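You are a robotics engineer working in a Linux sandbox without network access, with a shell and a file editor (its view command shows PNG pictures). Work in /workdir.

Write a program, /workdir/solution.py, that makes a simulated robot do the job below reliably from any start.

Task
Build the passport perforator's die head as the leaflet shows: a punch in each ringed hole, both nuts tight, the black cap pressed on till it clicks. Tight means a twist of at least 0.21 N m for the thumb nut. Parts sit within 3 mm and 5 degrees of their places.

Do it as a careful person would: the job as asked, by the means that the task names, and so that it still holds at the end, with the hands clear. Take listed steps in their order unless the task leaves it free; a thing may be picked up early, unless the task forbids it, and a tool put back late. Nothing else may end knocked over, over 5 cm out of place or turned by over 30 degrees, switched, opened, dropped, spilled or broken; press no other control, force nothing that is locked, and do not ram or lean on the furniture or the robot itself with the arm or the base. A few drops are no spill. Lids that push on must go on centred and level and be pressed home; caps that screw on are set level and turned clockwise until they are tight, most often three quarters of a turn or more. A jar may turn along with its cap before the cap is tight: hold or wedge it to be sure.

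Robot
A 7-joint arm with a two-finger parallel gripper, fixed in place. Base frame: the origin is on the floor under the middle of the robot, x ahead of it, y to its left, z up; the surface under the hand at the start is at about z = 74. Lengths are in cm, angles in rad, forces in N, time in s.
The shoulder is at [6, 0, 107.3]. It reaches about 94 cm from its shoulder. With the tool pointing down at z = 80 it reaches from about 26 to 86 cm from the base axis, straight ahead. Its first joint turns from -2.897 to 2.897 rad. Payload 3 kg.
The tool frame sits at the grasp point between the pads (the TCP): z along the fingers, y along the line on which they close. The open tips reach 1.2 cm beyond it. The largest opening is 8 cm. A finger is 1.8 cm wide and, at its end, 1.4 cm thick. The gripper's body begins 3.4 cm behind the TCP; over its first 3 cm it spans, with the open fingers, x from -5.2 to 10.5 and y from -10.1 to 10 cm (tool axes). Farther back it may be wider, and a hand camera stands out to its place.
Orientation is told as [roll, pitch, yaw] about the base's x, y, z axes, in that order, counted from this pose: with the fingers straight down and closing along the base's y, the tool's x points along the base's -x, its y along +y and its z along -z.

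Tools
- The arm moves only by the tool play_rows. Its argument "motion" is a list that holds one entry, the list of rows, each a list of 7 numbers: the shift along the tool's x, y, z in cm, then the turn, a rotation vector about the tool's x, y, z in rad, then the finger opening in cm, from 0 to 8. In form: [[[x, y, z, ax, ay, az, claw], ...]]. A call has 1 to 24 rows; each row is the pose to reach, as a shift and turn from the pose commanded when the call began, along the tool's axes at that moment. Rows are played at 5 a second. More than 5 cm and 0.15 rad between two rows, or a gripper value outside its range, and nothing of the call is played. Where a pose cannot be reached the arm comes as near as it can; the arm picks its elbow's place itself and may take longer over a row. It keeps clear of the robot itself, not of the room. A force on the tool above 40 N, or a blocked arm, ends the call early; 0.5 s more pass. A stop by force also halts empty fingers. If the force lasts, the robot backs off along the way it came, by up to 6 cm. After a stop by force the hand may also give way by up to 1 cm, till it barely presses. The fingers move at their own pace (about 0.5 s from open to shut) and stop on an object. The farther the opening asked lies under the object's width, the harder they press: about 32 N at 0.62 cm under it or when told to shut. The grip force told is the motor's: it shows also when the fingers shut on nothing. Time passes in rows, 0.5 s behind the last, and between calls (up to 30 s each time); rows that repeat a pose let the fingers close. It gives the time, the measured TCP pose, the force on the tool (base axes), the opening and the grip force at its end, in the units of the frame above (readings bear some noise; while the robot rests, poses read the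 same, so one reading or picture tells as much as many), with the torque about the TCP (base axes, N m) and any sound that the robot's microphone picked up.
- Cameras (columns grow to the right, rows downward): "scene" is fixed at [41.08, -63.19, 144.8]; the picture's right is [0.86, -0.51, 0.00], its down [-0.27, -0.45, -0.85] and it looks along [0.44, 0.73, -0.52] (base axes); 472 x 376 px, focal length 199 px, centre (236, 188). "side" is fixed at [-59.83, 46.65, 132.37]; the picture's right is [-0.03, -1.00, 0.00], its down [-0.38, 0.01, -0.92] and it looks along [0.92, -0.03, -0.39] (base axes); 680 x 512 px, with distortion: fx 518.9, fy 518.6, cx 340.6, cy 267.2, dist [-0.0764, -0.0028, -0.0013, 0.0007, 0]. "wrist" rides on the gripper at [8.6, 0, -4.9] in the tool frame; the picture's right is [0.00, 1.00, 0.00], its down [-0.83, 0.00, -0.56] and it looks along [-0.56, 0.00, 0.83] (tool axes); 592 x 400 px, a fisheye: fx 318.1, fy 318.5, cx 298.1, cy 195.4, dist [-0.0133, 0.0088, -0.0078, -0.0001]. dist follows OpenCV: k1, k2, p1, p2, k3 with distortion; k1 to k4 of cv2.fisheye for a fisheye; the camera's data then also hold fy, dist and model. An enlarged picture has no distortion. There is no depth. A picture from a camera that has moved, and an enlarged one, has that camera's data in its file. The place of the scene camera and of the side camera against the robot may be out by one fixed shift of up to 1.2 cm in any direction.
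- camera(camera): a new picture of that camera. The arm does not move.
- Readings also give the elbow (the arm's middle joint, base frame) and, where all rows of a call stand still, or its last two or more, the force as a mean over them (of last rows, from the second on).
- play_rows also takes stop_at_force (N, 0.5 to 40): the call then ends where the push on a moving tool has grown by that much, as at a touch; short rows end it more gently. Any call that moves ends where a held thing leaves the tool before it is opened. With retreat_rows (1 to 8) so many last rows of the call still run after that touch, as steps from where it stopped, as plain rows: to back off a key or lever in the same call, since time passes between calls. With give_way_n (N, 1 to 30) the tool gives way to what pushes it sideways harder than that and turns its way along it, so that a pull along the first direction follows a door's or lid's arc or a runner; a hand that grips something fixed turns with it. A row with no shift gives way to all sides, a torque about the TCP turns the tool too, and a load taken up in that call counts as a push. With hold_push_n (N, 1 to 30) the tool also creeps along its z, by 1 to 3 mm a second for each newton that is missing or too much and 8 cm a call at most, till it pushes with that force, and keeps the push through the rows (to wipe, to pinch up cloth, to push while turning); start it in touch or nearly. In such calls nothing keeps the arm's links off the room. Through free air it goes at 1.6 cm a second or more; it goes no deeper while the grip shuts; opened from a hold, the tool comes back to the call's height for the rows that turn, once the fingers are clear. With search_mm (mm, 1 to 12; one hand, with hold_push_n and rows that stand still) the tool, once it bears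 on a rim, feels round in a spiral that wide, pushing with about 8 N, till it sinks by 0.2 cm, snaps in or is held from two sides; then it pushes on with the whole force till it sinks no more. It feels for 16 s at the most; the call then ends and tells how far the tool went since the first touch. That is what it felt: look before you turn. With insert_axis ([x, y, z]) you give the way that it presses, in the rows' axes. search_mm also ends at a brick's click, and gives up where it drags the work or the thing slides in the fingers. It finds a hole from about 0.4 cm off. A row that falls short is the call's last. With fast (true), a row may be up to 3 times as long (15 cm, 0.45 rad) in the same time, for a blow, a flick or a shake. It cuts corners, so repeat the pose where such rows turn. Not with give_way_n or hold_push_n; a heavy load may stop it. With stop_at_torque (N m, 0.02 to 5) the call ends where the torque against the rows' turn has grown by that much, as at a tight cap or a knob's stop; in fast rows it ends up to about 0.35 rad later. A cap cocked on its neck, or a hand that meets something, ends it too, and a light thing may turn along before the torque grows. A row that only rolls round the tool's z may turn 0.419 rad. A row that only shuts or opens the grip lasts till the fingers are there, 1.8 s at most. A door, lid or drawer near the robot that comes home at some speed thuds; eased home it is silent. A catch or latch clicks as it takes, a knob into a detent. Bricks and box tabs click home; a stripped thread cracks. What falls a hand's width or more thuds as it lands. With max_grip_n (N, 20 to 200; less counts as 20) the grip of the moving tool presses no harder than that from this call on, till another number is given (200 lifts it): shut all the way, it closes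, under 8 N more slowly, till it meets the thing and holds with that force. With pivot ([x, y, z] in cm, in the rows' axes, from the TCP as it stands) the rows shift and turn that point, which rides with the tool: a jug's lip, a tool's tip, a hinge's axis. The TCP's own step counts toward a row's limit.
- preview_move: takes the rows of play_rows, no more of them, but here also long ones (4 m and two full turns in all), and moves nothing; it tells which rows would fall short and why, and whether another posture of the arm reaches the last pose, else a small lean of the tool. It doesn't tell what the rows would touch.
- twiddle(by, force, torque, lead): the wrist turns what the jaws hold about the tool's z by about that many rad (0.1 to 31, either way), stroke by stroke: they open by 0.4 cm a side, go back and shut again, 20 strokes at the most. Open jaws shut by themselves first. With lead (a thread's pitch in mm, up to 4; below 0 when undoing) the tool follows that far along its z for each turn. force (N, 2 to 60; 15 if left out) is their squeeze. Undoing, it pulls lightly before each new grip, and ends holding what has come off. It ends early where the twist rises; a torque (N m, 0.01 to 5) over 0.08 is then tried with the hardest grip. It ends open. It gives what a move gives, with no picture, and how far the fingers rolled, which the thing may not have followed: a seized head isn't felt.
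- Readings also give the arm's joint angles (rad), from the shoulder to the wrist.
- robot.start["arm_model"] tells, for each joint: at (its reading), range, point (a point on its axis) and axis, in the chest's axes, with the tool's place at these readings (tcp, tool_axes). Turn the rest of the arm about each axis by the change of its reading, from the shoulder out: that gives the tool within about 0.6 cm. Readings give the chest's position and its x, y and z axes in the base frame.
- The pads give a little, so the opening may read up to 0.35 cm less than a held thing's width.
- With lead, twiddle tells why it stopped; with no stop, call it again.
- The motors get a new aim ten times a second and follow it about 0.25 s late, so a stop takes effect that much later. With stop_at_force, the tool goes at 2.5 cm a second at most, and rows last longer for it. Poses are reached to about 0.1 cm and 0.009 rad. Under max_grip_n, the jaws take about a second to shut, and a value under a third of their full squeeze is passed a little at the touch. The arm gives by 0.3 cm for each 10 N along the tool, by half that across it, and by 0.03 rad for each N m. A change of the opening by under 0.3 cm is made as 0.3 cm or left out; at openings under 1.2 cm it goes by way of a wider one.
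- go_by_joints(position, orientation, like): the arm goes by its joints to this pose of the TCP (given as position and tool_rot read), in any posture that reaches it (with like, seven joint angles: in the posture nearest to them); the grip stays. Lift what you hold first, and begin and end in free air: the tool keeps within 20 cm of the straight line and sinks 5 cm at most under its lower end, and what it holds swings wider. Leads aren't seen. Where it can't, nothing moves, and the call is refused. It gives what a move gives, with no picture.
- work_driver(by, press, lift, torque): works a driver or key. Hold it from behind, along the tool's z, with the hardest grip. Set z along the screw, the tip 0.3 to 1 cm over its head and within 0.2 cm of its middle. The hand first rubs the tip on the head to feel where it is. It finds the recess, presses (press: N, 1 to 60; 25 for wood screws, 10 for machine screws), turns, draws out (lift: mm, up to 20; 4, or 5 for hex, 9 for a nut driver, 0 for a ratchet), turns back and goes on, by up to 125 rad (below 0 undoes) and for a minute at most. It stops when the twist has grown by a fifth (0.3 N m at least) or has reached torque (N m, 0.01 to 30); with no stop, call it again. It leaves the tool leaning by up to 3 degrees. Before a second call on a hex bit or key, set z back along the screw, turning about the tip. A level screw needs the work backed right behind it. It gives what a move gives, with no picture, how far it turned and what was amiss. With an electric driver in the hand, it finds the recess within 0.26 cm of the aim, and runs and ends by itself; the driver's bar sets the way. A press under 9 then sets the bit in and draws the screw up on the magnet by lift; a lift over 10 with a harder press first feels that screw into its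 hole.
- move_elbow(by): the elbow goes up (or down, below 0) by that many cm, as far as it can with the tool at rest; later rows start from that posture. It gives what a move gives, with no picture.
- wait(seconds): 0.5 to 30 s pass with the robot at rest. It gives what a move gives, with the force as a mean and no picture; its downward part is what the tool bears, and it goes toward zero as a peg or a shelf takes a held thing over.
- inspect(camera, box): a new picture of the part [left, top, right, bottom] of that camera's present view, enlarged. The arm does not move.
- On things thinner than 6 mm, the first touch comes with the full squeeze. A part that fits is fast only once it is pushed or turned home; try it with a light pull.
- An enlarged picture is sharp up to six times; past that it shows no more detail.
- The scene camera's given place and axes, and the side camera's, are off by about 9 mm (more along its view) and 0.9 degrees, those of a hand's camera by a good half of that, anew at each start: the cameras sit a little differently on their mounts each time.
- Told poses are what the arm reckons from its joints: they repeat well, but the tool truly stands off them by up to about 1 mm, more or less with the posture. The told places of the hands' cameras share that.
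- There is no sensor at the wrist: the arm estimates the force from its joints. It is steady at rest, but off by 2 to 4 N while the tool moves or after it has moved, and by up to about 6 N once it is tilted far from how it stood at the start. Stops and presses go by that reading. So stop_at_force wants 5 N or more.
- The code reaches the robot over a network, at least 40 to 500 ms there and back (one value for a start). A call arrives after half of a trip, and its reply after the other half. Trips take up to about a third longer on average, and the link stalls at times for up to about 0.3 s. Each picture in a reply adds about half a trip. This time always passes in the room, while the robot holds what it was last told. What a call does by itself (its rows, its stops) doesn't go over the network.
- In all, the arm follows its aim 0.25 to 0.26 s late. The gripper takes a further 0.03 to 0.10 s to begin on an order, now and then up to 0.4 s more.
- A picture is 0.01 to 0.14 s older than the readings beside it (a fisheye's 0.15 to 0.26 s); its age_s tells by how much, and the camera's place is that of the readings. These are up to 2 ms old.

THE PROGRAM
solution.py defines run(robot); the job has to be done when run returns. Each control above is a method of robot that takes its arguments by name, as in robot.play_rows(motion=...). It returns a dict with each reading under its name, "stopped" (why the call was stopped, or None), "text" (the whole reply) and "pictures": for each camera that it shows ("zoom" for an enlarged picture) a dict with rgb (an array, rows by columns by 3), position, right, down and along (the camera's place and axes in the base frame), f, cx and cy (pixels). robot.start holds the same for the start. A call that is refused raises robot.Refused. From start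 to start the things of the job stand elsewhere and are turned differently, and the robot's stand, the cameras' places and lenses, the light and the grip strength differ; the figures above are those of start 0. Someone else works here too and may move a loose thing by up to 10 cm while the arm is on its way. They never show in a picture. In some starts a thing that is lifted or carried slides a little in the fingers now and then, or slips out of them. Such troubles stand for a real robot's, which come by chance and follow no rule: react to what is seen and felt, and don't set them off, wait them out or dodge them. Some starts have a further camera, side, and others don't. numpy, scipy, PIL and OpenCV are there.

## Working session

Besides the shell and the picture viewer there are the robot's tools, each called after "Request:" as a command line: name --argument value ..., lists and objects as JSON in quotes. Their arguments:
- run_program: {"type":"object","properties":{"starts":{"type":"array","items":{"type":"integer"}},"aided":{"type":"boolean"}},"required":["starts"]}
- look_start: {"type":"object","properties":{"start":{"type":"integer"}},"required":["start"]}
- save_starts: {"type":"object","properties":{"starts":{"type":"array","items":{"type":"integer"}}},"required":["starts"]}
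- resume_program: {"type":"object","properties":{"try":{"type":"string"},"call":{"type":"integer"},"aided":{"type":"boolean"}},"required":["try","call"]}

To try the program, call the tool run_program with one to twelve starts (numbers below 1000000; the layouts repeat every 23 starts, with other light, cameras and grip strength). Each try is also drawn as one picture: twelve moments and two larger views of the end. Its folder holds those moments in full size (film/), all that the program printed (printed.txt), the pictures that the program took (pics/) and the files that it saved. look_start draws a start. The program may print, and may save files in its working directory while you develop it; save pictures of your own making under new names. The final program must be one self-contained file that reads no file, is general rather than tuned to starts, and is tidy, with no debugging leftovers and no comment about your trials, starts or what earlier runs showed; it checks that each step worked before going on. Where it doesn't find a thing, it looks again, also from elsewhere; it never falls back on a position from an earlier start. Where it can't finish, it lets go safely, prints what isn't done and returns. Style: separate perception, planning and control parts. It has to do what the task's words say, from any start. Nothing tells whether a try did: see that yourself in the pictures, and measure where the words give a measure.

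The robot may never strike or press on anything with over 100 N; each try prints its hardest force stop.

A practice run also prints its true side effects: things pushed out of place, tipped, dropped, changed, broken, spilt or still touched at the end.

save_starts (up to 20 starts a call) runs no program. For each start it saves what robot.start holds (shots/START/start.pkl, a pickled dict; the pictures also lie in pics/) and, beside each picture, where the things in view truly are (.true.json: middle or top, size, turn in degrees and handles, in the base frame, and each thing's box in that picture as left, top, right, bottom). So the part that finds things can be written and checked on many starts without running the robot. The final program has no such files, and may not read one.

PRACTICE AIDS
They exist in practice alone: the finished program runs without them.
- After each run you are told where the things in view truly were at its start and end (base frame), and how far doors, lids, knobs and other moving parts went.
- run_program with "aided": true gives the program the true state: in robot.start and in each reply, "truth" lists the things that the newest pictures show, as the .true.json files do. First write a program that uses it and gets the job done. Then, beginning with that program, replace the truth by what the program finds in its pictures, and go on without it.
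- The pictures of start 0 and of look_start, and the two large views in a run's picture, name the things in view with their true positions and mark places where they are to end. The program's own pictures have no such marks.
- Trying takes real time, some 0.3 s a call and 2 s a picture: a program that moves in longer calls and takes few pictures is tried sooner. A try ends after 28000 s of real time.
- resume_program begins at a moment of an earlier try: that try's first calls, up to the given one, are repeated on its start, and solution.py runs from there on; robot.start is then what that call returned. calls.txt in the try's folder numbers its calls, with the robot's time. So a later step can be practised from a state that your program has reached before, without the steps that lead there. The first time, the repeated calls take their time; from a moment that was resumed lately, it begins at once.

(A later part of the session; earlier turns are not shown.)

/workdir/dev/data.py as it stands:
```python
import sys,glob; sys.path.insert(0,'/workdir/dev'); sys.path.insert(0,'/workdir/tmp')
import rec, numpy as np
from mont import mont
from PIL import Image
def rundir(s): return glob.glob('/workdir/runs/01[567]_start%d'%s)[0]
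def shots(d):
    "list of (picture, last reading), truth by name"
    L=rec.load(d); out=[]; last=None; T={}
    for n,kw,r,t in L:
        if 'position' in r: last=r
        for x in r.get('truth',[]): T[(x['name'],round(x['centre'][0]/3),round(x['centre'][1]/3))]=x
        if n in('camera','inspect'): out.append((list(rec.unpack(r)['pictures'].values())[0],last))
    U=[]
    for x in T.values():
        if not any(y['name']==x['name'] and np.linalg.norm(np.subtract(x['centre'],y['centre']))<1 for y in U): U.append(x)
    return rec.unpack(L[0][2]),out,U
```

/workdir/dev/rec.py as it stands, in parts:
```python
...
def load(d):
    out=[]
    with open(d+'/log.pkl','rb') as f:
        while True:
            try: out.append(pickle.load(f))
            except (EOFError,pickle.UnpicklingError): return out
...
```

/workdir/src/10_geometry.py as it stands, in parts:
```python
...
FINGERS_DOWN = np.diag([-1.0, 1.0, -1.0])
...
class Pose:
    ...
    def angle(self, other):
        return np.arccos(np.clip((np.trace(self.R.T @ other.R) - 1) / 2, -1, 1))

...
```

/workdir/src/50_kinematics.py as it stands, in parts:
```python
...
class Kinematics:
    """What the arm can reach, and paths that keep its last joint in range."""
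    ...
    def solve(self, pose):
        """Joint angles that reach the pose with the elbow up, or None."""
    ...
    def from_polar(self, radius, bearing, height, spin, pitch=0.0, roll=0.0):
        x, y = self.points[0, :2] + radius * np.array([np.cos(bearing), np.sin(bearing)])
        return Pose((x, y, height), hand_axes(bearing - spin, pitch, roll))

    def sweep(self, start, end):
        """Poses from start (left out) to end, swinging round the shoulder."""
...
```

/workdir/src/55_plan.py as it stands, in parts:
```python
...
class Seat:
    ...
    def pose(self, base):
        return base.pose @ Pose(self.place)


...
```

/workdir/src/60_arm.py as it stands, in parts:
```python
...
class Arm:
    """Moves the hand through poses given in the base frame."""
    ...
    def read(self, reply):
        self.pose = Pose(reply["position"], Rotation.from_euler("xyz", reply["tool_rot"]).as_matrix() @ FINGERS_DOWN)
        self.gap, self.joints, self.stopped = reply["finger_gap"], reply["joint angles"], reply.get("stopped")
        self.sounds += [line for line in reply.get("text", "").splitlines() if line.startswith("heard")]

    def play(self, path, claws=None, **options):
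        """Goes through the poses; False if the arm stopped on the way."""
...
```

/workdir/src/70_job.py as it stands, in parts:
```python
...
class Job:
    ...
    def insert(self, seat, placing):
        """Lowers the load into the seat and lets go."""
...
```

```bash
cd /workdir && cut -c1-200 runs/018_start4/trace.txt | head -90
```

```text
  40   42.9  scene 20 missing [] die shoe@[46.35 43.58 74.  ] punch block@[67.17 31.85 74.  ] spring@[54.28 48.1  74.  ] spring@[52.81 52.15 74.  ] cap@[49.37 16.66 74.  ] leaflet@[57.33 57.3  74.  ]T
  40   42.9  > fill die plate[0.  0.  1.8]
  40   42.9    > pick die plate@[37.36 31.59 73.96] .
  42   79.5     went [37.71 29.94 81.35]/[ 1.43 -0.    0.  ] e [ 0.42 -0.65 -0.05] q [-1.96  2.5  -1.19  0.13]
  43   79.5     fit die plate 0.88 d [-0.08  0.03  0.04] [-0. -0. -0.] err [-0.11  0.02  0.  ]
  45   83.6     feel e [ 0.11 -0.19 -0.01] 
  46   85.7     feel e [ 0.04 -0.06  0.03] 
  47   87.2     fingers 0.0 5.58
  48   88.7   > sight die plate[0.  0.  1.8]
  49   91.6    went [50.84 45.39 87.89]/[2.19 0.   0.  ] e [-1.81 -2.48  2.02] q [-1.6   1.77 -1.5  -0.71]
  50   91.6    fit die plate 0.48 d [-0.04 -0.03  0.02] [-0.  0. -0.] err [-0.08 -0.1   0.04]
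  50   91.6    fit die shoe 0.33 d [-0.01 -0.06 -0.01] [ 0. -0. -0.] err [-0.07 -0.09 -0.01]
  50   91.6   = drop 0.45 [46.34 43.51 75.79]/[-0.   -0.    2.31] grip [-1.08  0.11  1.25]/[-0.01 -0.   -0.  ]
  50   91.6   > insert die plate[0.  0.  1.8] drop 0.45 [46.34 43.51 75.79]/[-0.   -0.    2.31]
  55   97.7    lined [-0.09 -0.09  0.04] [-0.01 -0.   -0.02]
  57  105.6    feel e [-0.02  0.02  0.17] 
  57  105.6    > release 6.75
  58  106.7     fingers 6.6 6.6
  59  108.2   > confirm die plate[0.  0.  1.8] die plate@[46.26 43.49 76.36]
  60  108.2    fit die plate 0.66 d [-0.01 -0.03  0.01] [-0.   -0.   -0.01] err [-0.07 -0.02 -0.01]
  60  108.2    fit die plate 0.66 d [ 0. -0.  0.] [ 0. -0.  0.] err [-0.07 -0.02 -0.01]
  60  108.2  > fill spring[-7.   0.   2.4]
  60  108.2    > pick spring@[52.81 52.15 74.  ] .
  61  111.1     went [49.08 45.88 84.31]/[ 1.96 -0.01 -0.01] e [-3.73 -6.27  2.01] q [-1.58  1.81 -1.63 -0.43]
  62  111.1     fit spring 0.91 d [-0.08 -0.08  0.  ] [0. 0. 0.] err [-0.06 -0.03  0.05]
  62  111.1     chk die shoe 0.50 d [-0.03  0.01  0.  ] [ 0.   -0.    0.01] err [-0.1  -0.12 -0.01]
  62  111.1     chk spring 0.91 d [-0.08 -0.07  0.  ] [0. 0. 0.] err [-0.1  -0.07  0.05]
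  62  111.1     chk punch 0.66 d [-0.09 -0.07  0.  ] [0. 0. 0.] err [-0.06 -0.07  0.  ]
  64  114.4     feel e [-3.65 -6.18  6.28] 
  65  115.6     feel e [-3.57 -6.08  7.38] 
  65  115.6     MISHAP the fingers didn't get down round the spring [52.74 52.07 75.25]
  65  115.6  > recover [52.74 52.07 75.25]
  66  116.7   fingers 3.99 3.98
  67  117.7   > look_round [52.74 52.07 75.25]
  69  120.3    went [49.25 45.93 94.69]/[ 1.96  0.   -0.01] e [-2.29 -5.14  0.93] q [-1.62  1.79 -1.26 -0.48]
  71  121.4    went [49.51 45.7  94.62]/[ 1.93 -0.    0.  ] e [-5.4  -4.12  1.06] q [-1.56  1.78 -1.33 -0.44]
  73  122.5    went [49.54 45.59 94.65]/[ 1.9 -0.   0. ] e [-0.49 -3.47  1.27] q [-1.56  1.78 -1.33 -0.41]
  75  123.7    went [49.54 45.61 94.66]/[1.84 0.   0.01] e [-1.34 -7.63  0.97] q [-1.61  1.78 -1.26 -0.37]
  76  123.7     fit die shoe 0.48 d [0.02 0.02 0.  ] [ 0.   -0.    0.01] err [-0.05 -0.11 -0.01]
  76  123.7     fit spring 0.94 d [-0.04 -0.02  0.  ] [0. 0. 0.] err [-0.06 -0.02  0.05]
  76  123.7     fit spring 0.92 d [0.04 0.05 0.  ] [0. 0. 0.] err [-0.02  0.02  0.05]
  76  123.7     fit punch 0.64 d [ 0.   -0.09  0.  ] [0. 0. 0.] err [ 0.03 -0.13  0.  ]
  76  123.7     fit punch 0.66 d [-0.04 -0.02  0.  ] [0. 0. 0.] err [-0.   -0.02  0.  ]
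  76  123.7    scene 20 missing [] die shoe@[46.36 43.5  73.99] punch block@[67.17 31.85 74.  ] spring@[54.24 48.08 74.  ] spring@[52.78 52.12 74.  ] cap@[49.37 16.66 74.  ] leaflet@[57.33 57.3  74.  
  76  123.7  > fill spring[-7.   0.   2.4]
  76  123.7    > pick spring@[52.78 52.12 74.  ] .
  77  127.8     went [48.07 49.06 93.73]/[ 2.24 -0.08 -0.13] e [-4.71 -3.06 11.43] q [-1.6   1.84 -1.4  -0.69]
  78  127.8     fit spring 0.90 d [-0.01 -0.02  0.  ] [0. 0. 0.] err [-0.03  0.    0.05]
  78  127.8     chk spring 0.90 d [-0.01 -0.02  0.  ] [0. 0. 0.] err [-0.07 -0.04  0.05]
  78  127.8     chk punch 0.70 d [-0.   -0.02  0.  ] [0. 0. 0.] err [ 0.03 -0.15  0.  ]
  80  131.0     feel e [-4.67 -3.03 15.84] 
  82  133.3     feel e [-4.51 -3.12 16.68] 
  82  133.3     MISHAP the fingers didn't get down round the spring [52.77 52.1  75.25]
  82  133.3  > recover [52.77 52.1  75.25]
  83  134.2   fingers 3.99 3.98
  84  135.2   > look_round [52.77 52.1  75.25]
  85  136.5    went [48.37 48.9  95.8 ]/[ 2.23 -0.08 -0.12] e [-3.2  -2.2   2.04] q [-1.57  1.83 -1.36 -0.69]
  87  137.6    went [48.56 48.5  95.8 ]/[ 2.18 -0.08 -0.1 ] e [-6.38 -1.35  2.24] q [-1.61  1.82 -1.28 -0.67]
  89  138.8    went [48.56 48.48 95.79]/[ 2.14 -0.08 -0.1 ] e [-1.5  -0.61  2.41] q [-1.6   1.82 -1.31 -0.62]
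  91  139.9    went [48.66 48.43 95.77]/[ 2.12 -0.08 -0.09] e [-2.25 -4.84  2.08] q [-1.6   1.81 -1.3  -0.6 ]
  92  139.9     fit die shoe 0.54 d [-0.01 -0.04  0.  ] [-0.    0.   -0.01] err [-0.06 -0.15 -0.01]
  92  139.9     fit spring 0.91 d [-0.01 -0.01  0.  ] [0. 0. 0.] err [-0.07 -0.03  0.05]
  92  139.9     fit spring 0.91 d [0.01 0.   0.  ] [0. 0. 0.] err [-0.02  0.01  0.05]
  92  139.9     fit punch 0.70 d [-0.    0.01  0.  ] [0. 0. 0.] err [ 0.03 -0.12  0.  ]
  92  139.9    scene 20 missing [] die shoe@[46.34 43.46 73.99] punch block@[67.17 31.85 74.  ] spring@[54.23 48.07 74.  ] spring@[52.78 52.11 74.  ] cap@[49.37 16.66 74.  ] leaflet@[57.33 57.3  74.  
  92  139.9  > fill spring[-7.   0.   2.4]
  92  139.9    > pick spring@[52.78 52.11 74.  ] .
  93  143.1     went [48.74 48.55 95.84]/[ 2.13 -0.08 -0.1 ] e [-4.04 -3.56 13.54] q [-1.6   1.81 -1.3  -0.62]
  94  143.1     fit spring 0.90 d [-0.01  0.01  0.  ] [0. 0. 0.] err [-0.03  0.02  0.05]
  94  143.1     chk spring 0.90 d [-0.    0.02  0.  ] [0. 0. 0.] err [-0.07 -0.02  0.05]
  94  143.1     chk punch 0.67 d [-0.02  0.01  0.  ] [0. 0. 0.] err [ 0.01 -0.11  0.  ]
  96  146.3     feel e [-4.01 -3.57 17.94] 
  98  148.6     feel e [-3.83 -3.67 18.75] 
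  98  148.6     MISHAP the fingers didn't get down round the spring [52.77 52.12 75.25]
  98  148.6  > recover [52.77 52.12 75.25]
  99  149.5   fingers 4.0600000000000005 4.05
 100  150.5   > look_round [52.77 52.12 75.25]
 101  151.8    went [48.92 48.4  96.11]/[ 2.14 -0.07 -0.1 ] e [-2.65 -2.71  2.35] q [-1.58  1.81 -1.33 -0.62]
 103  152.9    went [49.15 47.94 96.03]/[ 2.09 -0.07 -0.08] e [-5.79 -1.93  2.47] q [-1.57  1.8  -1.33 -0.58]
 105  154.0    went [49.14 47.85 96.04]/[ 2.07 -0.07 -0.08] e [-0.92 -1.25  2.66] q [-1.57  1.8  -1.33 -0.56]
 107  155.1    went [49.26 47.87 96.05]/[ 2.05 -0.07 -0.07] e [-1.65 -5.41  2.36] q [-1.57  1.8  -1.32 -0.55]
 108  155.1     fit spring 0.93 d [0.02 0.01 0.  ] [0. 0. 0.] err [-0.05 -0.03  0.05]
 108  155.1     fit spring 0.92 d [0.02 0.   0.  ] [0. 0. 0.] err [-0.01  0.02  0.05]
 108  155.1     fit punch 0.70 d [ 0.01 -0.01  0.  ] [0. 0. 0.] err [ 0.04 -0.13  0.  ]
 108  155.1     fit punch 0.62 d [-0.   -0.01  0.  ] [0. 0. 0.] err [-0.   -0.03  0.  ]
 108  155.1    scene 20 missing [] die shoe@[46.34 43.46 73.99] punch block@[67.17 31.85 74.  ] spring@[54.25 48.07 74.  ] spring@[52.79 52.12 74.  ] cap@[49.37 16.66 74.  ] leaflet@[57.33 57.3  74.  
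 108  155.1  > fill spring[-7.   0.   2.4]
 108  155.1    > pick spring@[52.79 52.12 74.  ] .
 109  158.3     went [49.22 48.09 96.13]/[ 2.07 -0.07 -0.08] e [-3.57 -4.03 13.83] q [-1.56  1.8  -1.35 -0.56]
 110  158.3     fit spring 0.89 d [-0.03 -0.03  0.  ] [0. 0. 0.] err [-0.04 -0.01  0.05]
```

View /workdir/runs/018_start2/film.png

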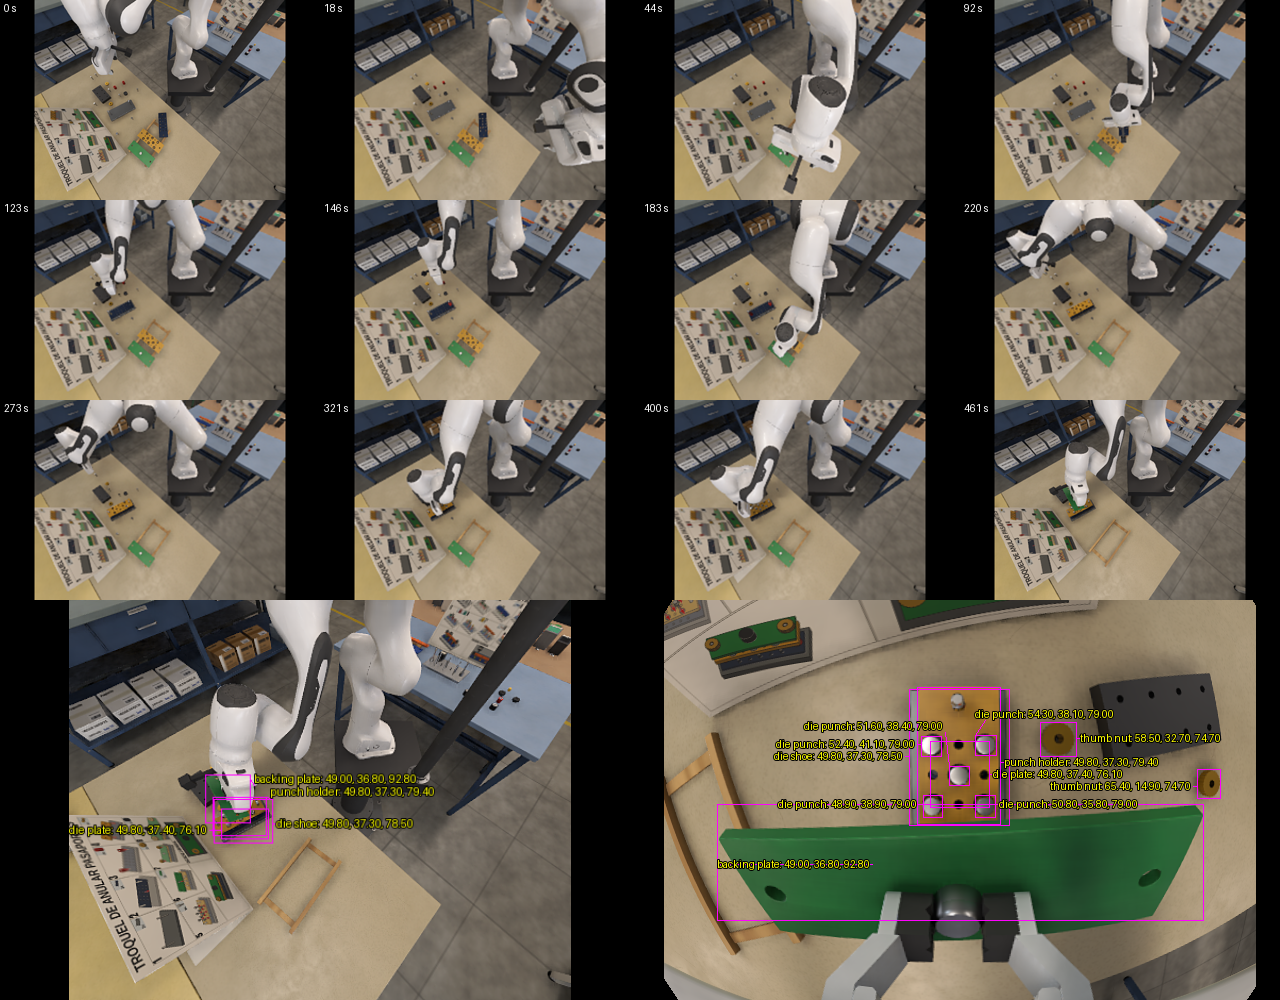

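```bash
cd /workdir && cat > dev/calls.py <<'E'
import sys; sys.path.insert(0,'/workdir/dev')
import rec,glob,numpy as np
np.set_printoptions(precision=2,suppress=True,linewidth=200)
d=glob.glob('/workdir/runs/'+sys.argv[1]+'*')[0]; a,b=int(sys.argv[2]),int(sys.argv[3]); L=rec.load(d)
for i,(n,kw,r,t) in enumerate(L):
    if a<=i<=b:
        if 'joint angles' in r: print(i,n,len(kw['motion'][0]) if 'motion' in kw else '','t',r['time'],np.array(r['position']),'q',np.array(r['joint angles']),'F',np.array(r['ft_force']),r['finger_gap'],(r.get('stopped') or '')[:70])
        elif 'refused' in r: print(i,n,r['refused'])
        if 't' in sys.argv[4:]: print(r.get('text'))
E
python dev/calls.py 018_start4 0 49; python dev/calls.py 018_start4 49 49 t;  python dev/calls.py 018_start4 61 61 t
```

```text
0 start  t 0.0 [17.35 44.51 98.32] q [ 1.32 -0.14  0.    2.48  0.    0.8   1.32] F [0. 0. 0.] 7.99 
2 play_rows 4 t 1.7 [ 17.37  44.44 104.57] q [ 1.31 -0.24  0.01  2.4   0.01  0.98  1.32] F [-0.3  1.5 -3. ] 7.99 
3 play_rows 10 t 4.3 [ 41.14  23.02 104.45] q [ 1.07 -0.23 -0.47  2.33 -0.1   1.27  0.09] F [-0.5  2.6 -1.3] 7.99 
5 play_rows 5 t 6.2 [ 30.34  34.2  104.49] q [ 1.23 -0.21 -0.26  2.33 -0.05  1.27  0.05] F [3.3 0.9 2.1] 7.99 
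7 play_rows 5 t 8.2 [ 16.36  40.71 104.48] q [ 1.45 -0.21 -0.12  2.33 -0.02  1.27  0.02] F [ 1.   1.7 -0.5] 7.99 
9 play_rows 5 t 10.2 [  0.98  41.68 104.59] q [ 1.59 -0.21  0.09  2.33  0.02  1.27 -0.02] F [ 2.   0.2 -0.8] 7.99 
11 play_rows 5 t 12.8 [-13.83  37.01 104.5 ] q [ 2.32 -0.22 -0.25  2.33 -0.05  1.26  0.04] F [-0.1  0.8  1.3] 7.99 
13 play_rows 20 t 18.2 [ 45.91  13.1  104.5 ] q [ 1.43 -0.43 -1.03  2.32 -0.33  1.32  0.29] F [-0.6  1.9 -1.8] 7.99 
15 play_rows 5 t 20.1 [ 47.93  -2.18 104.55] q [ 1.17 -0.52 -1.12  2.31 -0.41  1.36  0.37] F [ 0.3  0.9 -0.8] 7.99 
17 play_rows 13 t 23.6 [ 63.88  -2.89 104.43] q [ 2.01 -0.55 -1.76  1.9  -0.88  1.41 -0.92] F [-1.   0.7  1.3] 7.99 
19 play_rows 7 t 25.9 [ 61.    18.28 104.5 ] q [ 2.36 -0.59 -1.72  1.9  -0.92  1.42 -0.9 ] F [ 0.4  0.1 -0.2] 7.99 
21 play_rows 7 t 28.2 [ 50.78  36.87 104.5 ] q [ 2.73 -0.62 -1.71  1.89 -0.94  1.45 -0.88] F [2.1 1.3 0.2] 7.99 
23 play_rows 7 t 29.9 [ 44.87  43.07 104.55] q [ 2.86 -0.76 -1.61  1.88 -1.06  1.55 -0.82] F [ 0.6  1.6 -0.3] 7.99 
25 play_rows 8 t 31.0 [ 44.78  43.11 104.59] q [ 2.86 -0.76 -1.62  1.87 -1.06  1.56 -0.82] F [ 0.5  1.3 -0.2] 7.99 
27 play_rows 11 t 32.1 [ 44.72  43.23 104.66] q [ 2.86 -0.78 -1.6   1.88 -1.07  1.57 -0.82] F [ 0.7  0.  -1.8] 7.99 
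29 play_rows 17 t 33.2 [ 44.72  43.22 104.67] q [ 2.85 -0.78 -1.6   1.88 -1.07  1.56 -0.83] F [ 0.4  0.2 -1. ] 7.99 
31 play_rows 8 t 34.3 [ 45.19  43.39 104.68] q [ 2.86 -0.77 -1.61  1.88 -1.08  1.54 -0.86] F [-1.9  1.5  1.5] 7.99 
33 play_rows 7 t 36.6 [ 53.09  37.87 104.05] q [ 2.54 -0.9  -1.5   2.04 -1.34  1.31 -1.55] F [-0.5  1.9 -0.9] 7.99 
35 play_rows 5 t 38.5 [ 61.18  27.12 103.98] q [ 2.28 -0.99 -1.49  2.07 -1.42  1.21 -1.89] F [-1.1  1.4 -2.1] 7.99 
37 play_rows 6 t 40.6 [ 67.97  11.03 104.14] q [ 2.01 -1.05 -1.49  2.04 -1.46  1.17 -2.06] F [ 0.9  3.1 -0.7] 7.99 
39 play_rows 7 t 42.9 [ 70.05  -9.05 104.38] q [ 1.74 -1.08 -1.51  1.99 -1.47  1.17 -2.16] F [-0.7  3.6 -0.9] 7.99 
41 play_rows 24 t 78.6 [37.69 29.96 81.35] q [ 2.55 -0.74 -1.96  2.5  -1.19  0.73  0.13] F [-0.4  0.6 -0.7] 6.6 
42 play_rows 1 t 79.5 [37.71 29.94 81.35] q [ 2.55 -0.74 -1.96  2.5  -1.19  0.73  0.13] F [-0.4  0.6 -0.7] 6.6 
44 play_rows 2 t 81.2 [37.46 30.35 81.35] q [ 2.57 -0.74 -1.96  2.49 -1.2   0.74  0.11] F [-0.2 -1.2 -2.1] 6.6 
45 play_rows 5 t 83.6 [37.32 30.43 76.82] q [ 2.67 -0.84 -2.1   2.44 -1.36  0.72  0.19] F [-0.7  3.   0.4] 6.6 
46 play_rows 7 t 85.7 [37.25 30.56 75.28] q [ 2.67 -0.92 -2.11  2.42 -1.44  0.76  0.22] F [ 0.4 -0.4  0.8] 6.6 
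47 play_rows 1 t 87.2 [37.25 30.54 75.27] q [ 2.67 -0.92 -2.11  2.42 -1.44  0.76  0.22] F [ 0.3 -0.4  0. ] 5.58 
48 play_rows 4 t 88.7 [37.21 30.56 81.29] q [ 2.53 -0.83 -1.92  2.48 -1.27  0.81  0.13] F [ 0.9  0.7 -7.5] 5.58 
49 play_rows 13 t 91.6 [50.84 45.39 87.89] q [ 2.86 -1.49 -1.6   1.77 -1.5   1.53 -0.71] F [ 1.6  1.8 -3.4] 5.58 
49 play_rows 13 t 91.6 [50.84 45.39 87.89] q [ 2.86 -1.49 -1.6   1.77 -1.5   1.53 -0.71] F [ 1.6  1.8 -3.4] 5.58 
time: 91.6
position: [50.84, 45.39, 87.89]
tool_rot: [0.0, 0.0, 2.192]
ft_force: [1.6, 1.8, -3.4]
wrist_torque: [-0.37, 0.08, -0.12]
finger_gap: 5.58
finger_force: 26.7
joint angles: [2.859, -1.491, -1.599, 1.77, -1.496, 1.529, -0.709]
elbow: [38.6, -0.9, 109.6]
out of reach, approached as far as the arm can: row 9 (row 9: joint 1 at its end (1 is at the shoulder); short by 3.0 cm and 0.105 rad)
joints allow a turn about the tool's z of: [2.793, -2.793]
chest position: [0.0, 0.0, 107.31]
chest axes: [[1.0, 0.0, -0.0001], [0.0, 1.0, -0.0001], [0.0001, 0.0001, 1.0]]
61 play_rows 12 t 111.1 [49.08 45.88 84.31] q [ 2.85 -1.63 -1.58  1.81 -1.63  1.56 -0.43] F [-0.6 -1.  -1.6] 2.99 
time: 111.1
position: [49.08, 45.88, 84.31]
tool_rot: [-0.007, -0.005, 1.96]
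ft_force: [-0.6, -1.0, -1.6]
wrist_torque: [-0.01, -0.23, 0.04]
finger_gap: 2.99
finger_force: 0.1
joint angles: [2.855, -1.627, -1.585, 1.812, -1.632, 1.562, -0.435]
elbow: [38.6, -1.01, 105.4]
out of reach, approached as far as the arm can: row 3 (row 3: joint 1 at its end (1 is at the shoulder); short by 0.4 cm and 0.035 rad)
joints allow a turn about the tool's z of: [2.443, -3.142]
chest position: [-0.02, -0.01, 107.31]
chest axes: [[1.0, 0.0, 0.0001], [0.0, 1.0, 0.0], [-0.0001, 0.0, 1.0]]
```

```bash
cd /workdir && cut -c1-170 runs/018_start2/trace.txt | grep -v " chk " | head -150
```

```text
  38   46.0  scene 20 missing [] die shoe@[49.74 37.42 74.  ] punch block@[67.18 24.8  74.  ] spring@[52.15 14.06 74.  ] spring@[58.18 18.61 74.  ] cap@[49.28 23.74 74.  
  38   46.0  > fill die plate[0.  0.  1.8]
  38   46.0    > pick die plate@[20.73 47.37 74.83] .
  39   81.2     went [20.71 49.69 82.31]/[-1.52  0.07 -0.09] e [-0.03 -0.09 -0.01] q [ 0.45  2.35 -0.14 -3.44]
  40   81.2     fit die plate 0.87 d [ 0.05 -0.03 -0.03] [ 0.   -0.01 -0.  ] err [-0.    0.02 -0.01]
  42   87.4     feel e [0.01 0.02 0.01] 
  43   89.5     feel e [ 0.    0.02 -0.06] 
  44   91.0     fingers 0.0 5.6
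  45   92.5   > sight die plate[0.  0.  1.8]
  46   96.8    went [55.95 32.4  85.78]/[-2.57  0.    0.01] e [ 0.06 -0.03 -0.04] q [ 0.09  2.05 -0.07 -3.09]
  47   96.8    fit die plate 0.62 d [-0.01 -0.04  0.04] [ 0.  0. -0.] err [ 0.02  0.02 -0.  ]
  47   96.8    fit die shoe 0.53 d [-0.05 -0.05 -0.08] [-0. -0.  0.] err [-0.02 -0.03 -0.08]
  47   96.8   = drop 0.60 [49.68 37.37 75.72]/[-0.   -0.    0.57] grip [-2.54 -0.    1.18]/[-3.14 -0.   -0.01]
  47   96.8   > insert die plate[0.  0.  1.8] drop 0.60 [49.68 37.37 75.72]/[-0.   -0.    0.57]
  50  100.9    lined [-0.01  0.04  0.26] [ 0.01 -0.02  0.  ]
  52  108.9    feel e [0.07 0.05 0.07] 
  52  108.9    > release 6.60
  53  109.9     fingers 6.6 6.58
  54  111.4   > confirm die plate[0.  0.  1.8] die plate@[49.76 37.44 76.33]
  55  111.4    fit die plate 0.90 d [0.05 0.06 0.08] [0. 0. 0.] err [-0.06  0.03 -0.  ]
  55  111.4    fit die plate 0.90 d [0. 0. 0.] [ 0.  0. -0.] err [-0.06  0.03  0.  ]
  55  111.4  > fill spring[-7.   0.   2.4]
  55  111.4    > pick spring@[58.18 18.61 74.  ] .
  56  115.8     went [58.24 18.57 82.28]/[-2.88 -0.    0.  ] e [ 0.06 -0.04 -0.02] q [ 0.    2.2  -0.01 -3.06]
  57  115.8     fit spring 0.92 d [-0.03 -0.03  0.  ] [0. 0. 0.] err [-0.05 -0.02  0.05]
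  59  120.9     feel e [-0.02  0.05 -0.02] 
  60  123.0     feel e [0.01 0.03 0.01] 
  61  124.1     fingers 0.0 1.91
  62  125.5   > sight spring[-7.   0.   2.4]
  63  128.6    went [43.84 33.67 86.91]/[-2.49  0.01 -0.01] e [ 0.01 -0.01  0.01] q [ 0.21  2.38 -0.08 -3.02]
  65  128.6    fit spring 0.56 d [-0.   -0.01  0.08] [0. 0. 0.] err [ 0.05 -0.05  0.03]
  65  128.6    fit die shoe 0.37 d [ 0.03 -0.06  0.07] [ 0.  0. -0.] err [ 0.08 -0.03  0.07]
  65  128.6   = drop 1.65 [43.87 33.61 76.48]/[0.   0.   0.39] grip [-0.02  0.03  2.23]/[-2.88  0.    0.  ]
  65  128.6   > insert spring[-7.   0.   2.4] drop 1.65 [43.87 33.61 76.48]/[0.   0.   0.39]
  68  132.4    lined [-0.    0.01  0.25] [ 0.04 -0.    0.01]
  70  139.0    feel e [-0.01 -0.02 -0.02] 
  70  139.0    > release 4.95
  71  140.1     fingers 3.0 2.99
  72  141.3   > confirm spring[-7.   0.   2.4] spring@[43.86 33.6  78.06]
  73  141.3    fit die shoe 0.42 d [-0.    0.02 -0.04] [ 0.  0. -0.] err [ 0.08 -0.01  0.03]
  73  141.3    fit spring 0.71 d [-0.02 -0.02 -0.05] [ 0. -0. -0.] err [-0.06  0.03  0.04]
  73  141.3  > fill spring[7.  0.  2.4]
  73  141.3    > pick spring@[52.15 14.06 74.  ] .
  74  146.2     went [52.15 14.1  82.36]/[-2.88  0.    0.  ] e [-0.    0.04  0.06] q [-0.02  2.45  0.   -3.11]
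  75  146.2     fit spring 0.91 d [-0.05 -0.03  0.  ] [0. 0. 0.] err [-0.1   0.03  0.05]
  77  151.4     feel e [ 0.04 -0.04  0.  ] 
  78  153.4     feel e [-0.04  0.02 -0.02] 
  79  154.5     fingers 0.0 1.8
  80  155.9   > sight spring[7.  0.  2.4]
  81  159.4    went [55.63 41.19 86.86]/[-2.5 -0.   0. ] e [-0.01  0.05 -0.05] q [ 0.13  1.84 -0.1  -3.03]
  83  159.4    fit spring 0.47 d [-0.    0.02  0.04] [ 0. -0.  0.] err [-0.02 -0.01  0.06]
  83  159.4    fit die shoe 0.41 d [-0.06 -0.09  0.03] [-0.  0.  0.] err [ 0.02 -0.08  0.06]
  83  159.4   = drop 1.65 [55.63 41.06 76.43]/[-0.    0.    0.39] grip [0.04 0.03 2.25]/[-2.88 -0.    0.  ]
  83  159.4   > insert spring[7.  0.  2.4] drop 1.65 [55.63 41.06 76.43]/[-0.    0.    0.39]
  87  164.2    lined [-0.03 -0.01  0.09] [ 0.01 -0.03 -0.04]
  89  170.5    feel e [-0.01  0.06 -0.02] 
  89  170.5    > release 4.95
  90  171.6     fingers 3.0 3.02
  91  172.8   > confirm spring[7.  0.  2.4] spring@[55.61 41.12 78.01]
  92  172.8    fit die shoe 0.47 d [0.01 0.05 0.08] [-0.  0. -0.] err [ 0.04 -0.03  0.14]
  92  172.8    fit spring 0.73 d [ 0.01 -0.02  0.  ] [ 0. -0.  0.] err [ 0.06 -0.01  0.13]
  92  172.8  > fill punch holder[0.  0.  4.9]
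  92  172.8    > pick punch holder@[28.46 57.52 75.42] .
  93  177.2     went [28.39 57.44 82.8 ]/[ 2.5  0.  -0. ] e [-0.06 -0.08  0.05] q [-0.01  1.96  0.   -1.31]
  94  177.2     fit punch holder 0.77 d [-0.02  0.    0.05] [-0.01  0.   -0.  ] err [-0.06  0.03  0.07]
  96  181.2     feel e [ 0.01 -0.04  0.02] 
  97  183.3     feel e [ 0.01  0.05 -0.08] 
  98  184.9     fingers 0.0 5.6
  99  186.3   > sight punch holder[0.  0.  4.9]
 100  191.4    went [53.82 30.96 85.91]/[ 0.56  0.01 -0.  ] e [ 0.01 -0.05 -0.02] q [-0.46  2.13  0.3  -0.2 ]
 101  191.4    fit punch holder 0.54 d [ 0.04 -0.02  0.01] [ 0. -0.  0.] err [0.01 0.07 0.03]
 101  191.4    fit die shoe 0.32 d [ 0.01 -0.04 -0.04] [ 0.   -0.    0.01] err [ 0.05 -0.08  0.1 ]
 101  191.4   = drop 0.00 [49.75 37.32 79.  ]/[-0.    0.01  0.57] grip [-0.01  0.02  1.18]/[ 0.   -0.01 -0.01]
 101  191.4   > insert punch holder[0.  0.  4.9] drop 0.00 [49.75 37.32 79.  ]/[-0.    0.01  0.57]
 104  195.6    lined [-0.02  0.02  0.23] [-0.01  0.01 -0.  ]
 105  199.6    feel e [0.09 0.02 1.71] stopped in row 17: the force on the tool changed b
 105  199.6    > wiggle
 107  206.4    feel e [-0.03  0.    0.79] stopped in row 7: the force on the tool changed by
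 107  206.4    > wiggle
 109  212.5    feel e [-0.05 -0.02  0.06] 
 109  212.5    > release 4.10
 110  213.6     fingers 6.6 6.58
 111  214.8   > confirm punch holder[0.  0.  4.9] punch holder@[49.74 37.34 79.01]
 112  214.8    fit punch holder 0.77 d [-0.02  0.02 -0.03] [ 0. -0. -0.] err [0.04 0.03 0.06]
 112  214.8    fit punch holder 0.77 d [ 0.  0. -0.] [ 0. -0.  0.] err [0.04 0.03 0.06]
 112  214.8  > fill punch[-4.2 -1.8 -1.8]
 112  214.8    > pick punch@[78.46 10.07 74.  ] .
 113  219.5     went [78.51 10.13 83.88]/[ 0.  0. -0.] e [0.05 0.06 0.18] q [-0.48  1.37  0.46 -0.09]
 114  219.5     fit punch 0.60 d [ 0.01 -0.01  0.  ] [0. 0. 0.] err [0.07 0.06 0.  ]
 116  223.7     feel e [ 0.02 -0.05  0.03] 
 117  225.7     feel e [-0.    0.03  0.07] 
 118  226.8     fingers 0.0 1.19
 119  228.2   > sight punch[-4.2 -1.8 -1.8]
 120  232.3    went [47.18 33.62 85.35]/[0.56 0.   0.  ] e [0.04 0.03 0.01] q [-0.41  2.28  0.26 -0.06]
 122  232.3    fit punch 0.69 d [ 0.04  0.05 -0.01] [-0.02  0.    0.  ] err [ 0.05  0.08 -0.04]
 122  232.3    fit punch holder 0.49 d [-0.01  0.01  0.02] [ 0. -0.  0.] err [0.03 0.04 0.08]
 122  232.3   = drop 0.75 [47.17 33.56 77.17]/[ 0.   -0.    0.57] grip [-0.08 -0.01  3.79]/[-0.01  0.01  0.01]
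 122  232.3   > insert punch[-4.2 -1.8 -1.8] drop 0.75 [47.17 33.56 77.17]/[ 0.   -0.    0.57]
 125  236.4    lined [0.02 0.03 0.29] [ 0.01  0.01 -0.03]
 126  239.7    feel e [ 0.03 -0.04 -0.05] 
 126  239.7    > release 4.00
 127  240.7     fingers 2.3 2.29
 128  242.0   > confirm punch[-4.2 -1.8 -1.8] punch@[47.21 33.54 77.81]
 129  242.0    fit punch holder 0.58 d [-0.06  0.03 -0.01] [-0.  0. -0.] err [-0.03 -0.03  0.06]
 129  242.0    fit punch 0.48 d [ 0.   -0.02 -0.02] [ 0.01 -0.   -0.  ] err [-0.01  0.06  0.04]
 129  242.0  > fill punch[-4.2  1.8 -1.8]
 129  242.0    > pick punch@[68.9  33.62 74.  ] .
 130  245.4     went [68.87 33.61 83.7 ]/[ 0.53 -0.    0.  ] e [-0.03 -0.01  0.  ] q [-0.35  1.5   0.34 -0.22]
 131  245.4     fit punch 0.55 d [0.02 0.05 0.  ] [0. 0. 0.] err [0.02 0.07 0.  ]
 133  249.6     feel e [-0.03 -0.05 -0.05] 
 134  251.4     feel e [-0.04 -0.03  0.01] 
 135  252.5     fingers 0.0 1.16
 136  253.9   > sight punch[-4.2  1.8 -1.8]
 137  257.4    went [45.18 36.55 85.28]/[ 1.27 -0.   -0.  ] e [ 0.03 -0.03  0.01] q [-0.28  2.27  0.18 -0.64]
 139  257.4    fit punch 0.77 d [ 0.05  0.07 -0.02] [ 0.   -0.01 -0.  ] err [ 0.01  0.17 -0.05]
 139  257.4    fit punch holder 0.52 d [-0.03  0.01  0.01] [-0.  0. -0.] err [-0.06 -0.03  0.07]
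 139  257.4   = drop 0.90 [45.12 36.64 77.19]/[0.   0.   0.74] grip [-0.13 -0.01  3.73]/[ 0.53 -0.01  0.01]
 139  257.4   > insert punch[-4.2  1.8 -1.8] drop 0.90 [45.12 36.64 77.19]/[0.   0.   0.74]
 144  263.3    lined [-0.05  0.03  0.03] [0.07 0.01 0.07]
 145  266.2    feel e [ 0.02 -0.02  0.02] 
 145  266.2    > release 4.00
 146  267.2     fingers 2.3 2.29
 147  268.4   > confirm punch[-4.2  1.8 -1.8] punch@[45.11 36.66 78.06]
 148  268.4    fit punch holder 0.63 d [ 0.02 -0.01 -0.  ] [-0. -0.  0.] err [-0.05  0.06  0.07]
 148  268.4    fit punch 0.49 d [-0.01  0.01 -0.06] [-0. -0.  0.] err [-0.07  0.03  0.02]
 148  268.4  > fill punch[-2.1  0.  -1.8]
 148  268.4    > pick punch@[75.81  7.18 74.  ] .
 149  273.3     went [75.74  7.05 83.86]/[ 0.52 -0.01 -0.  ] e [-0.07 -0.13  0.16] q [-0.43  1.56  0.41 -0.65]
 150  273.3     fit punch 0.67 d [0.01 0.01 0.  ] [0. 0. 0.] err [ 0.01 -0.01  0.  ]
 152  277.7     feel e [-0.06  0.01 -0.02] 
 153  279.6     feel e [-0.05 -0.05  0.03] 
 154  280.6     fingers 0.0 1.16
 155  282.1   > sight punch[-2.1  0.  -1.8]
 156  286.1    went [47.87 36.27 85.26]/[0.57 0.   0.  ] e [ 0.03  0.09 -0.07] q [-0.41  2.2   0.29 -0.06]
 158  286.1    fit punch 0.67 d [ 0.01  0.07 -0.01] [ 0.01  0.01 -0.  ] err [ 0.04  0.08 -0.01]
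 158  286.1    fit punch holder 0.47 d [-0.03  0.06  0.04] [ 0.  0. -0.] err [-0.08  0.12  0.11]
 158  286.1   = drop 0.75 [47.85 36.29 77.21]/[0.   0.   0.05] grip [-0.13  0.07  3.77]/[ 0.53  0.   -0.01]
 158  286.1   > insert punch[-2.1  0.  -1.8] drop 0.75 [47.85 36.29 77.21]/[0.   0.   0.05]
 163  292.1    lined [ 0.01 -0.05 -0.01] [0.02 0.03 0.02]
 164  294.9    feel e [ 0.02  0.   -0.02] 
 164  294.9    > release 4.00
 165  295.9     fingers 2.3 2.26
 166  297.2   > confirm punch[-2.1  0.  -1.8] punch@[47.86 36.28 77.89]
 167  297.2    fit punch holder 0.59 d [ 0.17  0.01 -0.05] [ 0.   -0.    0.01] err [-0.01  0.03  0.06]
 167  297.2    fit punch 0.52 d [-0.   -0.01 -0.02] [ 0. -0. -0.] err [0.02 0.07 0.03]
 167  297.2  > fill punch[ 0.  -1.8 -1.8]
 167  297.2    > pick punch@[49.23 53.85 74.  ] .
 168  300.3     went [49.2  53.81 83.62]/[ 0.78  0.   -0.  ] e [-0.03 -0.04 -0.08] q [-0.31  1.62  0.29 -0.05]
 169  300.3     fit punch 0.70 d [-0.03  0.    0.  ] [0. 0. 0.] err [0.   0.05 0.  ]
 171  304.3     feel e [ 0.01 -0.02  0.  ] 
```

```bash
cd /workdir && cut -c1-170 runs/018_start2/trace.txt | grep -v " chk " | tail -32; grep " chk " runs/018_start2/trace.txt | awk '{print $4,$5,$6}' | sort | tr '\n' ';'; cat > tmp/q.py <<'E'
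import sys; sys.path.insert(0,'/workdir/dev')
import rec,glob,numpy as np
for d in sorted(glob.glob('runs/015_*'))[:4]:
    print(d,' '.join('%.1f'%r['joint angles'][2] for n,kw,r,t in rec.load(d) if 'joint angles' in r))
E
python tmp/q.py
```

```text
 250  421.6    lined [0.   0.01 0.28] [ 0.01 -0.01  0.01]
 251  424.9    feel e [0.01 0.04 0.  ] 
 251  424.9    > release 4.00
 252  425.8     fingers 2.3 2.29
 253  427.1   > confirm punch[ 4.2  1.8 -1.8] punch@[52.41 41.21 77.86]
 254  427.1    fit punch holder 0.53 d [ 0.01  0.   -0.01] [-0.  0. -0.] err [0.03 0.09 0.04]
 254  427.1    fit punch 0.53 d [-0.02  0.02 -0.08] [-0.   -0.01 -0.  ] err [-0.    0.07 -0.04]
 254  427.1  > fill backing plate[0.  0.  6.9]
 254  427.1    > pick backing plate@[33.71 64.63 75.34] .
 255  430.9     went [33.7  64.61 83.34]/[ 0.83  0.01 -0.  ] e [-0.02 -0.03  0.  ] q [-0.29  1.54  0.28  0.18]
 256  430.9     fit backing plate 0.76 d [ 0.02 -0.03  0.06] [0.   0.01 0.  ] err [ 0.04  0.   -0.02]
 258  435.0     feel e [-0.01  0.   -0.01] 
 259  436.8     feel e [ 0.01  0.02 -0.04] 
 260  437.9     fingers 0.0 1.57
 261  439.3   > sight backing plate[0.  0.  6.9]
 262  444.4    went [53.75 30.92 86.61]/[-1.07 -0.   -0.  ] e [-0.11 -0.1   0.03] q [-0.78  2.12  0.55  1.28]
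 263  444.4    fit backing plate 0.53 d [0.03 0.01 0.02] [-0.  0. -0.] err [ 0.05 -0.07 -0.06]
 263  444.4    fit die shoe 0.21 d [-0.04 -0.02 -0.05] [0.   0.   0.01] err [-0.01  0.07 -0.01]
 263  444.4    MISHAP the die shoe isn't in its place [49.83 37.39 78.46]
 263  444.4  > recover [49.83 37.39 78.46]
 264  445.9   > look_round [49.83 37.39 78.46]
 265  448.5    went [48.11 38.78 93.65]/[-0.69  0.25  0.  ] e [-0.03 -0.02 -0.04] q [-0.71  2.06  0.59  0.99]
 267  452.6    went [46.74 34.77 93.38]/[ 0.7   0.15 -0.  ] e [-0.    0.01 -0.  ] q [-0.61  2.13  0.18 -0.12]
 269  456.8    went [51.65 34.9  93.57]/[ 2.2  0.2 -0. ] e [-0.03  0.03  0.01] q [-0.46  2.11 -0.1  -1.43]
 271  461.1    went [48.56 36.53 93.77]/[-2.58  0.45 -0.  ] e [ 0.05 -0.03  0.01] q [-0.2   2.46 -0.27 -2.75]
 272  461.1     fit die shoe 0.11 d [-0.06 -0.02  0.  ] [-0.    0.    0.01] err [-0.04  0.07  0.04]
 272  461.1     fit cap 0.35 d [-0.  0.  0.] [0. 0. 0.] err 
 272  461.1     fit backing plate 0.02 d [ 0.07 -0.04 -0.01] [ 0.04 -0.01 -0.  ] err [ 4.81 -5.94 -7.37]
 272  461.1     fit thumb nut 0.31 d [-0.05 -0.    0.  ] [0. 0. 0.] err [0.03 0.04 0.05]
 272  461.1    scene 18 missing ['die shoe', 'backing plate'] punch block@[67.18 24.8  74.  ] cap@[49.27 23.75 74.  ] leaflet@[57.07 50.42 74.  ]T0.5 plate rest@[28.45 57
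 272  461.1  > fill backing plate[0.  0.  6.9]
 272  461.1   > sight backing plate[0.  0.  6.9]
backing plate 0.70;cap 0.76 d;cap 0.81 d;cap 0.83 d;cap 0.84 d;punch 0.51 d;punch 0.55 d;punch 0.72 d;punch 0.72 d;punch 0.73 d;punch 0.74 d;punch block 0.72;punch block 0.76;punch block 0.84;punch holder 0.59;spring 0.50 d;thumb nut 0.40;thumb nut 0.66;thumb nut 0.69;thumb nut 0.77;thumb nut 0.78;thumb nut 0.81;runs/015_start0 0.0 0.0 -0.7 -0.5 -0.3 -0.1 0.0 0.2 0.4 0.6 0.7 0.5 0.4 0.2 -0.1 -0.2 -0.4 -0.6 -0.3 -0.2 -0.0 0.2 0.3 0.5 0.6 0.8 0.3 0.4 0.3 0.3 0.3
runs/015_start1 0.0 0.0 -1.0 -0.8 -0.7 -0.5 -0.3 -0.1 0.1 0.3 0.4 0.1 -0.0 -0.3 -0.4 -0.6 -0.8 -1.0 -0.5 -0.4 -0.2 -0.1 0.1 0.3 0.4 0.6 0.2 0.4 0.6 0.8 1.2
runs/015_start2 0.0 0.0 -0.7 -0.5 -0.3 -0.1 0.1 0.3 0.5 0.6 0.7 0.6 0.4 0.2 0.0 -0.2 -0.4 -0.6 -0.3 -0.2 0.0 0.2 0.4 0.5 0.6 0.8 0.3 0.3 0.2 0.2 0.1
runs/015_start3 0.2 0.2 -0.9 -1.0 -0.8 -0.7 -0.5 -0.3 -0.1 0.1 0.3 0.4 0.1 -0.0 -0.3 -0.4 -0.6 -0.8 -0.9 -0.5 -0.4 -0.2 -0.1 0.1 0.3 0.4 0.6 0.4 0.1 0.3 0.4 0.5 0.7
```

```bash
cd /workdir && cat > solution.py <<'E'
import sys; sys.path.insert(0,'/workdir/dev')
from lib import *
def run(robot):
    a=Arm(robot); k=Kinematics(robot.start)
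    def gj(p):
        q=k.solve(p); t=time.time()
        r=robot.go_by_joints(position=p.p.tolist(),orientation=Rotation.from_matrix(p.R@FINGERS_DOWN).as_euler('xyz').tolist(),like=q.tolist()); a.read(r); a.aim=p
        print('gj',r['time'],'%.1f'%(time.time()-t),a.pose.p-p.p,round(a.pose.angle(p),4),np.array(a.joints)-q,r['stopped']); return r
    print(gj(k.from_polar(42,0.6,104.5,0,.25))['text'][-400:])
    gj(k.from_polar(42,0.97,104.5,0,.25)); gj(k.from_polar(42,1.9,104.5,0,.25)); gj(k.from_polar(58,1.9,104.5,-1.5,.35)); gj(k.from_polar(58,1.5,104.5,-1.5,.35)); gj(k.from_polar(68,1.5,104.5,-3,.45))
    gj(k.from_polar(50,1.5,92,-1,0))
    p=k.from_polar(50,0.2,92,-1,0); a.play(k.sweep(a.aim,p)+[p]); print(a.joints); gj(p)
    p=k.from_polar(50,1.5,92,-1,0); a.play(k.sweep(a.aim,p)+[p]); print(a.joints); r=robot.move_elbow(by=30); a.read(r); print(r['time'],a.joints,a.pose.p-p.p,r['text'][-300:])
E
```

```text
(no output)
```

Request:
run_program --starts '[4]' --aided true

```text
start 4: the program ran to its end; ended at 30 s after 11 calls; force stops 0; side effects: none; picture: runs/019_start4/film.png
truly, at the start (base frame, cm): die shoe middle [46.4, 43.6, 78.5], turned 132.0 degrees; die plate middle [37.4, 31.6, 74.3], turned -94.0 degrees; punch holder middle [25.0, 58.4, 75.9], turned -69.0 degrees; backing plate middle [34.8, 66.5, 76.2], turned -49.0 degrees; die punch middle [28.9, 39.8, 75.9], turned -110.0 degrees; die punch middle [82.9, 18.5, 75.9], turned -69.0 degrees; die punch middle [81.6, 25.4, 75.9], turned -25.0 degrees; die punch middle [71.0, 20.3, 75.9], turned -31.0 degrees; die punch middle [55.5, 28.5, 75.9], turned 171.0 degrees; die punch middle [62.4, 46.0, 75.9], turned -141.0 degrees; die punch middle [74.0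, 23.7, 75.9], turned -95.0 degrees; urethane spring middle [52.8, 52.1, 75.2], turned 154.0 degrees; urethane spring middle [54.3, 48.1, 75.2], turned -136.0 degrees; thumb nut middle [56.1, 22.3, 74.7], turned 130.0 degrees; thumb nut middle [53.0, 11.0, 74.7], turned 82.0 degrees; strike cap middle [49.4, 16.6, 74.9], turned 28.0 degrees
truly, at the end (base frame, cm): die shoe middle [46.4, 43.6, 78.5], turned 132.0 degrees; die plate middle [37.4, 31.6, 74.3], turned -94.0 degrees; punch holder middle [25.0, 58.4, 75.9], turned -69.0 degrees; backing plate middle [34.8, 66.5, 76.2], turned -49.0 degrees; die punch middle [28.9, 39.8, 75.9], turned -110.0 degrees; urethane spring middle [52.8, 52.1, 75.2], turned 154.0 degrees; urethane spring middle [54.3, 48.1, 75.2], turned -136.0 degrees; thumb nut middle [56.1, 22.3, 74.7], turned 130.0 degrees; thumb nut middle [53.0, 11.0, 74.7], turned 82.0 degrees; strike cap middle [49.4, 16.6, 74.9], turned 28.0 degrees; die plate rest middle [29.7, 61.2, 74.7], turned -38.0 degrees
gj 2.6 1.3 [ 0.006 -0.065  0.01 ] 0.0036 [-0.005  0.     0.005 -0.001  0.     0.003 -0.003] None
time: 2.6
position: [40.66, 23.64, 104.51]
tool_rot: [0.0, 0.253, 0.602]
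ft_force: [-0.3, 1.8, -0.9]
wrist_torque: [-0.18, -0.05, -0.02]
finger_gap: 7.99
finger_force: 0.1
joint angles: [0.595, -0.206, 0.005, 2.33, 0.0, 1.269, -0.003]
elbow: [7.3, 0.9, 139.89]
chest position: [-0.01, -0.01, 107.31]
chest axes: [[1.0, -0.0001, 0.0], [0.0001, 1.0, 0.0], [0.0, 0.0, 1.0]]
gj 4.2 0.7 [0.007 0.025 0.   ] 0.002 [-0.036 -0.002  0.035  0.003  0.007 -0.002 -0.005] None
gj 6.6 1.1 [-0.042 -0.035  0.01 ] 0.0022 [-0.069 -0.003  0.066  0.003  0.014 -0.001 -0.01 ] None
gj 9.1 1.2 [-0.009  0.015 -0.05 ] 0.0043 [-0.052  0.001  0.056 -0.001 -0.012  0.002  0.006] None
gj 11.3 1.0 [-0.053 -0.005  0.05 ] 0.0038 [-0.035  0.     0.036 -0.001 -0.008  0.005  0.004] None
gj 15.2 1.7 [ 0.01  0.01 -0.04] 0.0034 [-0.058  0.001  0.061  0.    -0.025 -0.003  0.014] None
gj 18.6 1.7 [-0.067 -0.005  0.   ] 0.0042 [ 0.041 -0.    -0.04  -0.    -0.     0.002  0.003] None
[0.747, 0.11, -0.545, 2.388, 0.094, 0.665, -1.07]
gj 24.8 1.0 [-0.003  0.037  0.03 ] 0.0037 [-0.003 -0.     0.003 -0.001 -0.     0.004 -0.002] None
[0.833, 0.119, 0.661, 2.388, -0.113, 0.667, -0.916]
30.0 [0.833, 0.119, 0.661, 2.388, -0.113, 0.665, -0.916] [ 0.003 -0.015 -0.02 ]  -0.03, -0.03]
finger_gap: 7.99
finger_force: 0.1
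joint angles: [0.833, 0.119, 0.661, 2.388, -0.113, 0.665, -0.916]
elbow: [9.09, 10.99, 137.9]
out of reach, approached as far as the arm can: row 1
chest position: [-0.01, -0.01, 107.31]
chest axes: [[1.0, 0.0, 0.0], [0.0, 1.0, 0.0], [0.0, 0.0, 1.0]]
```

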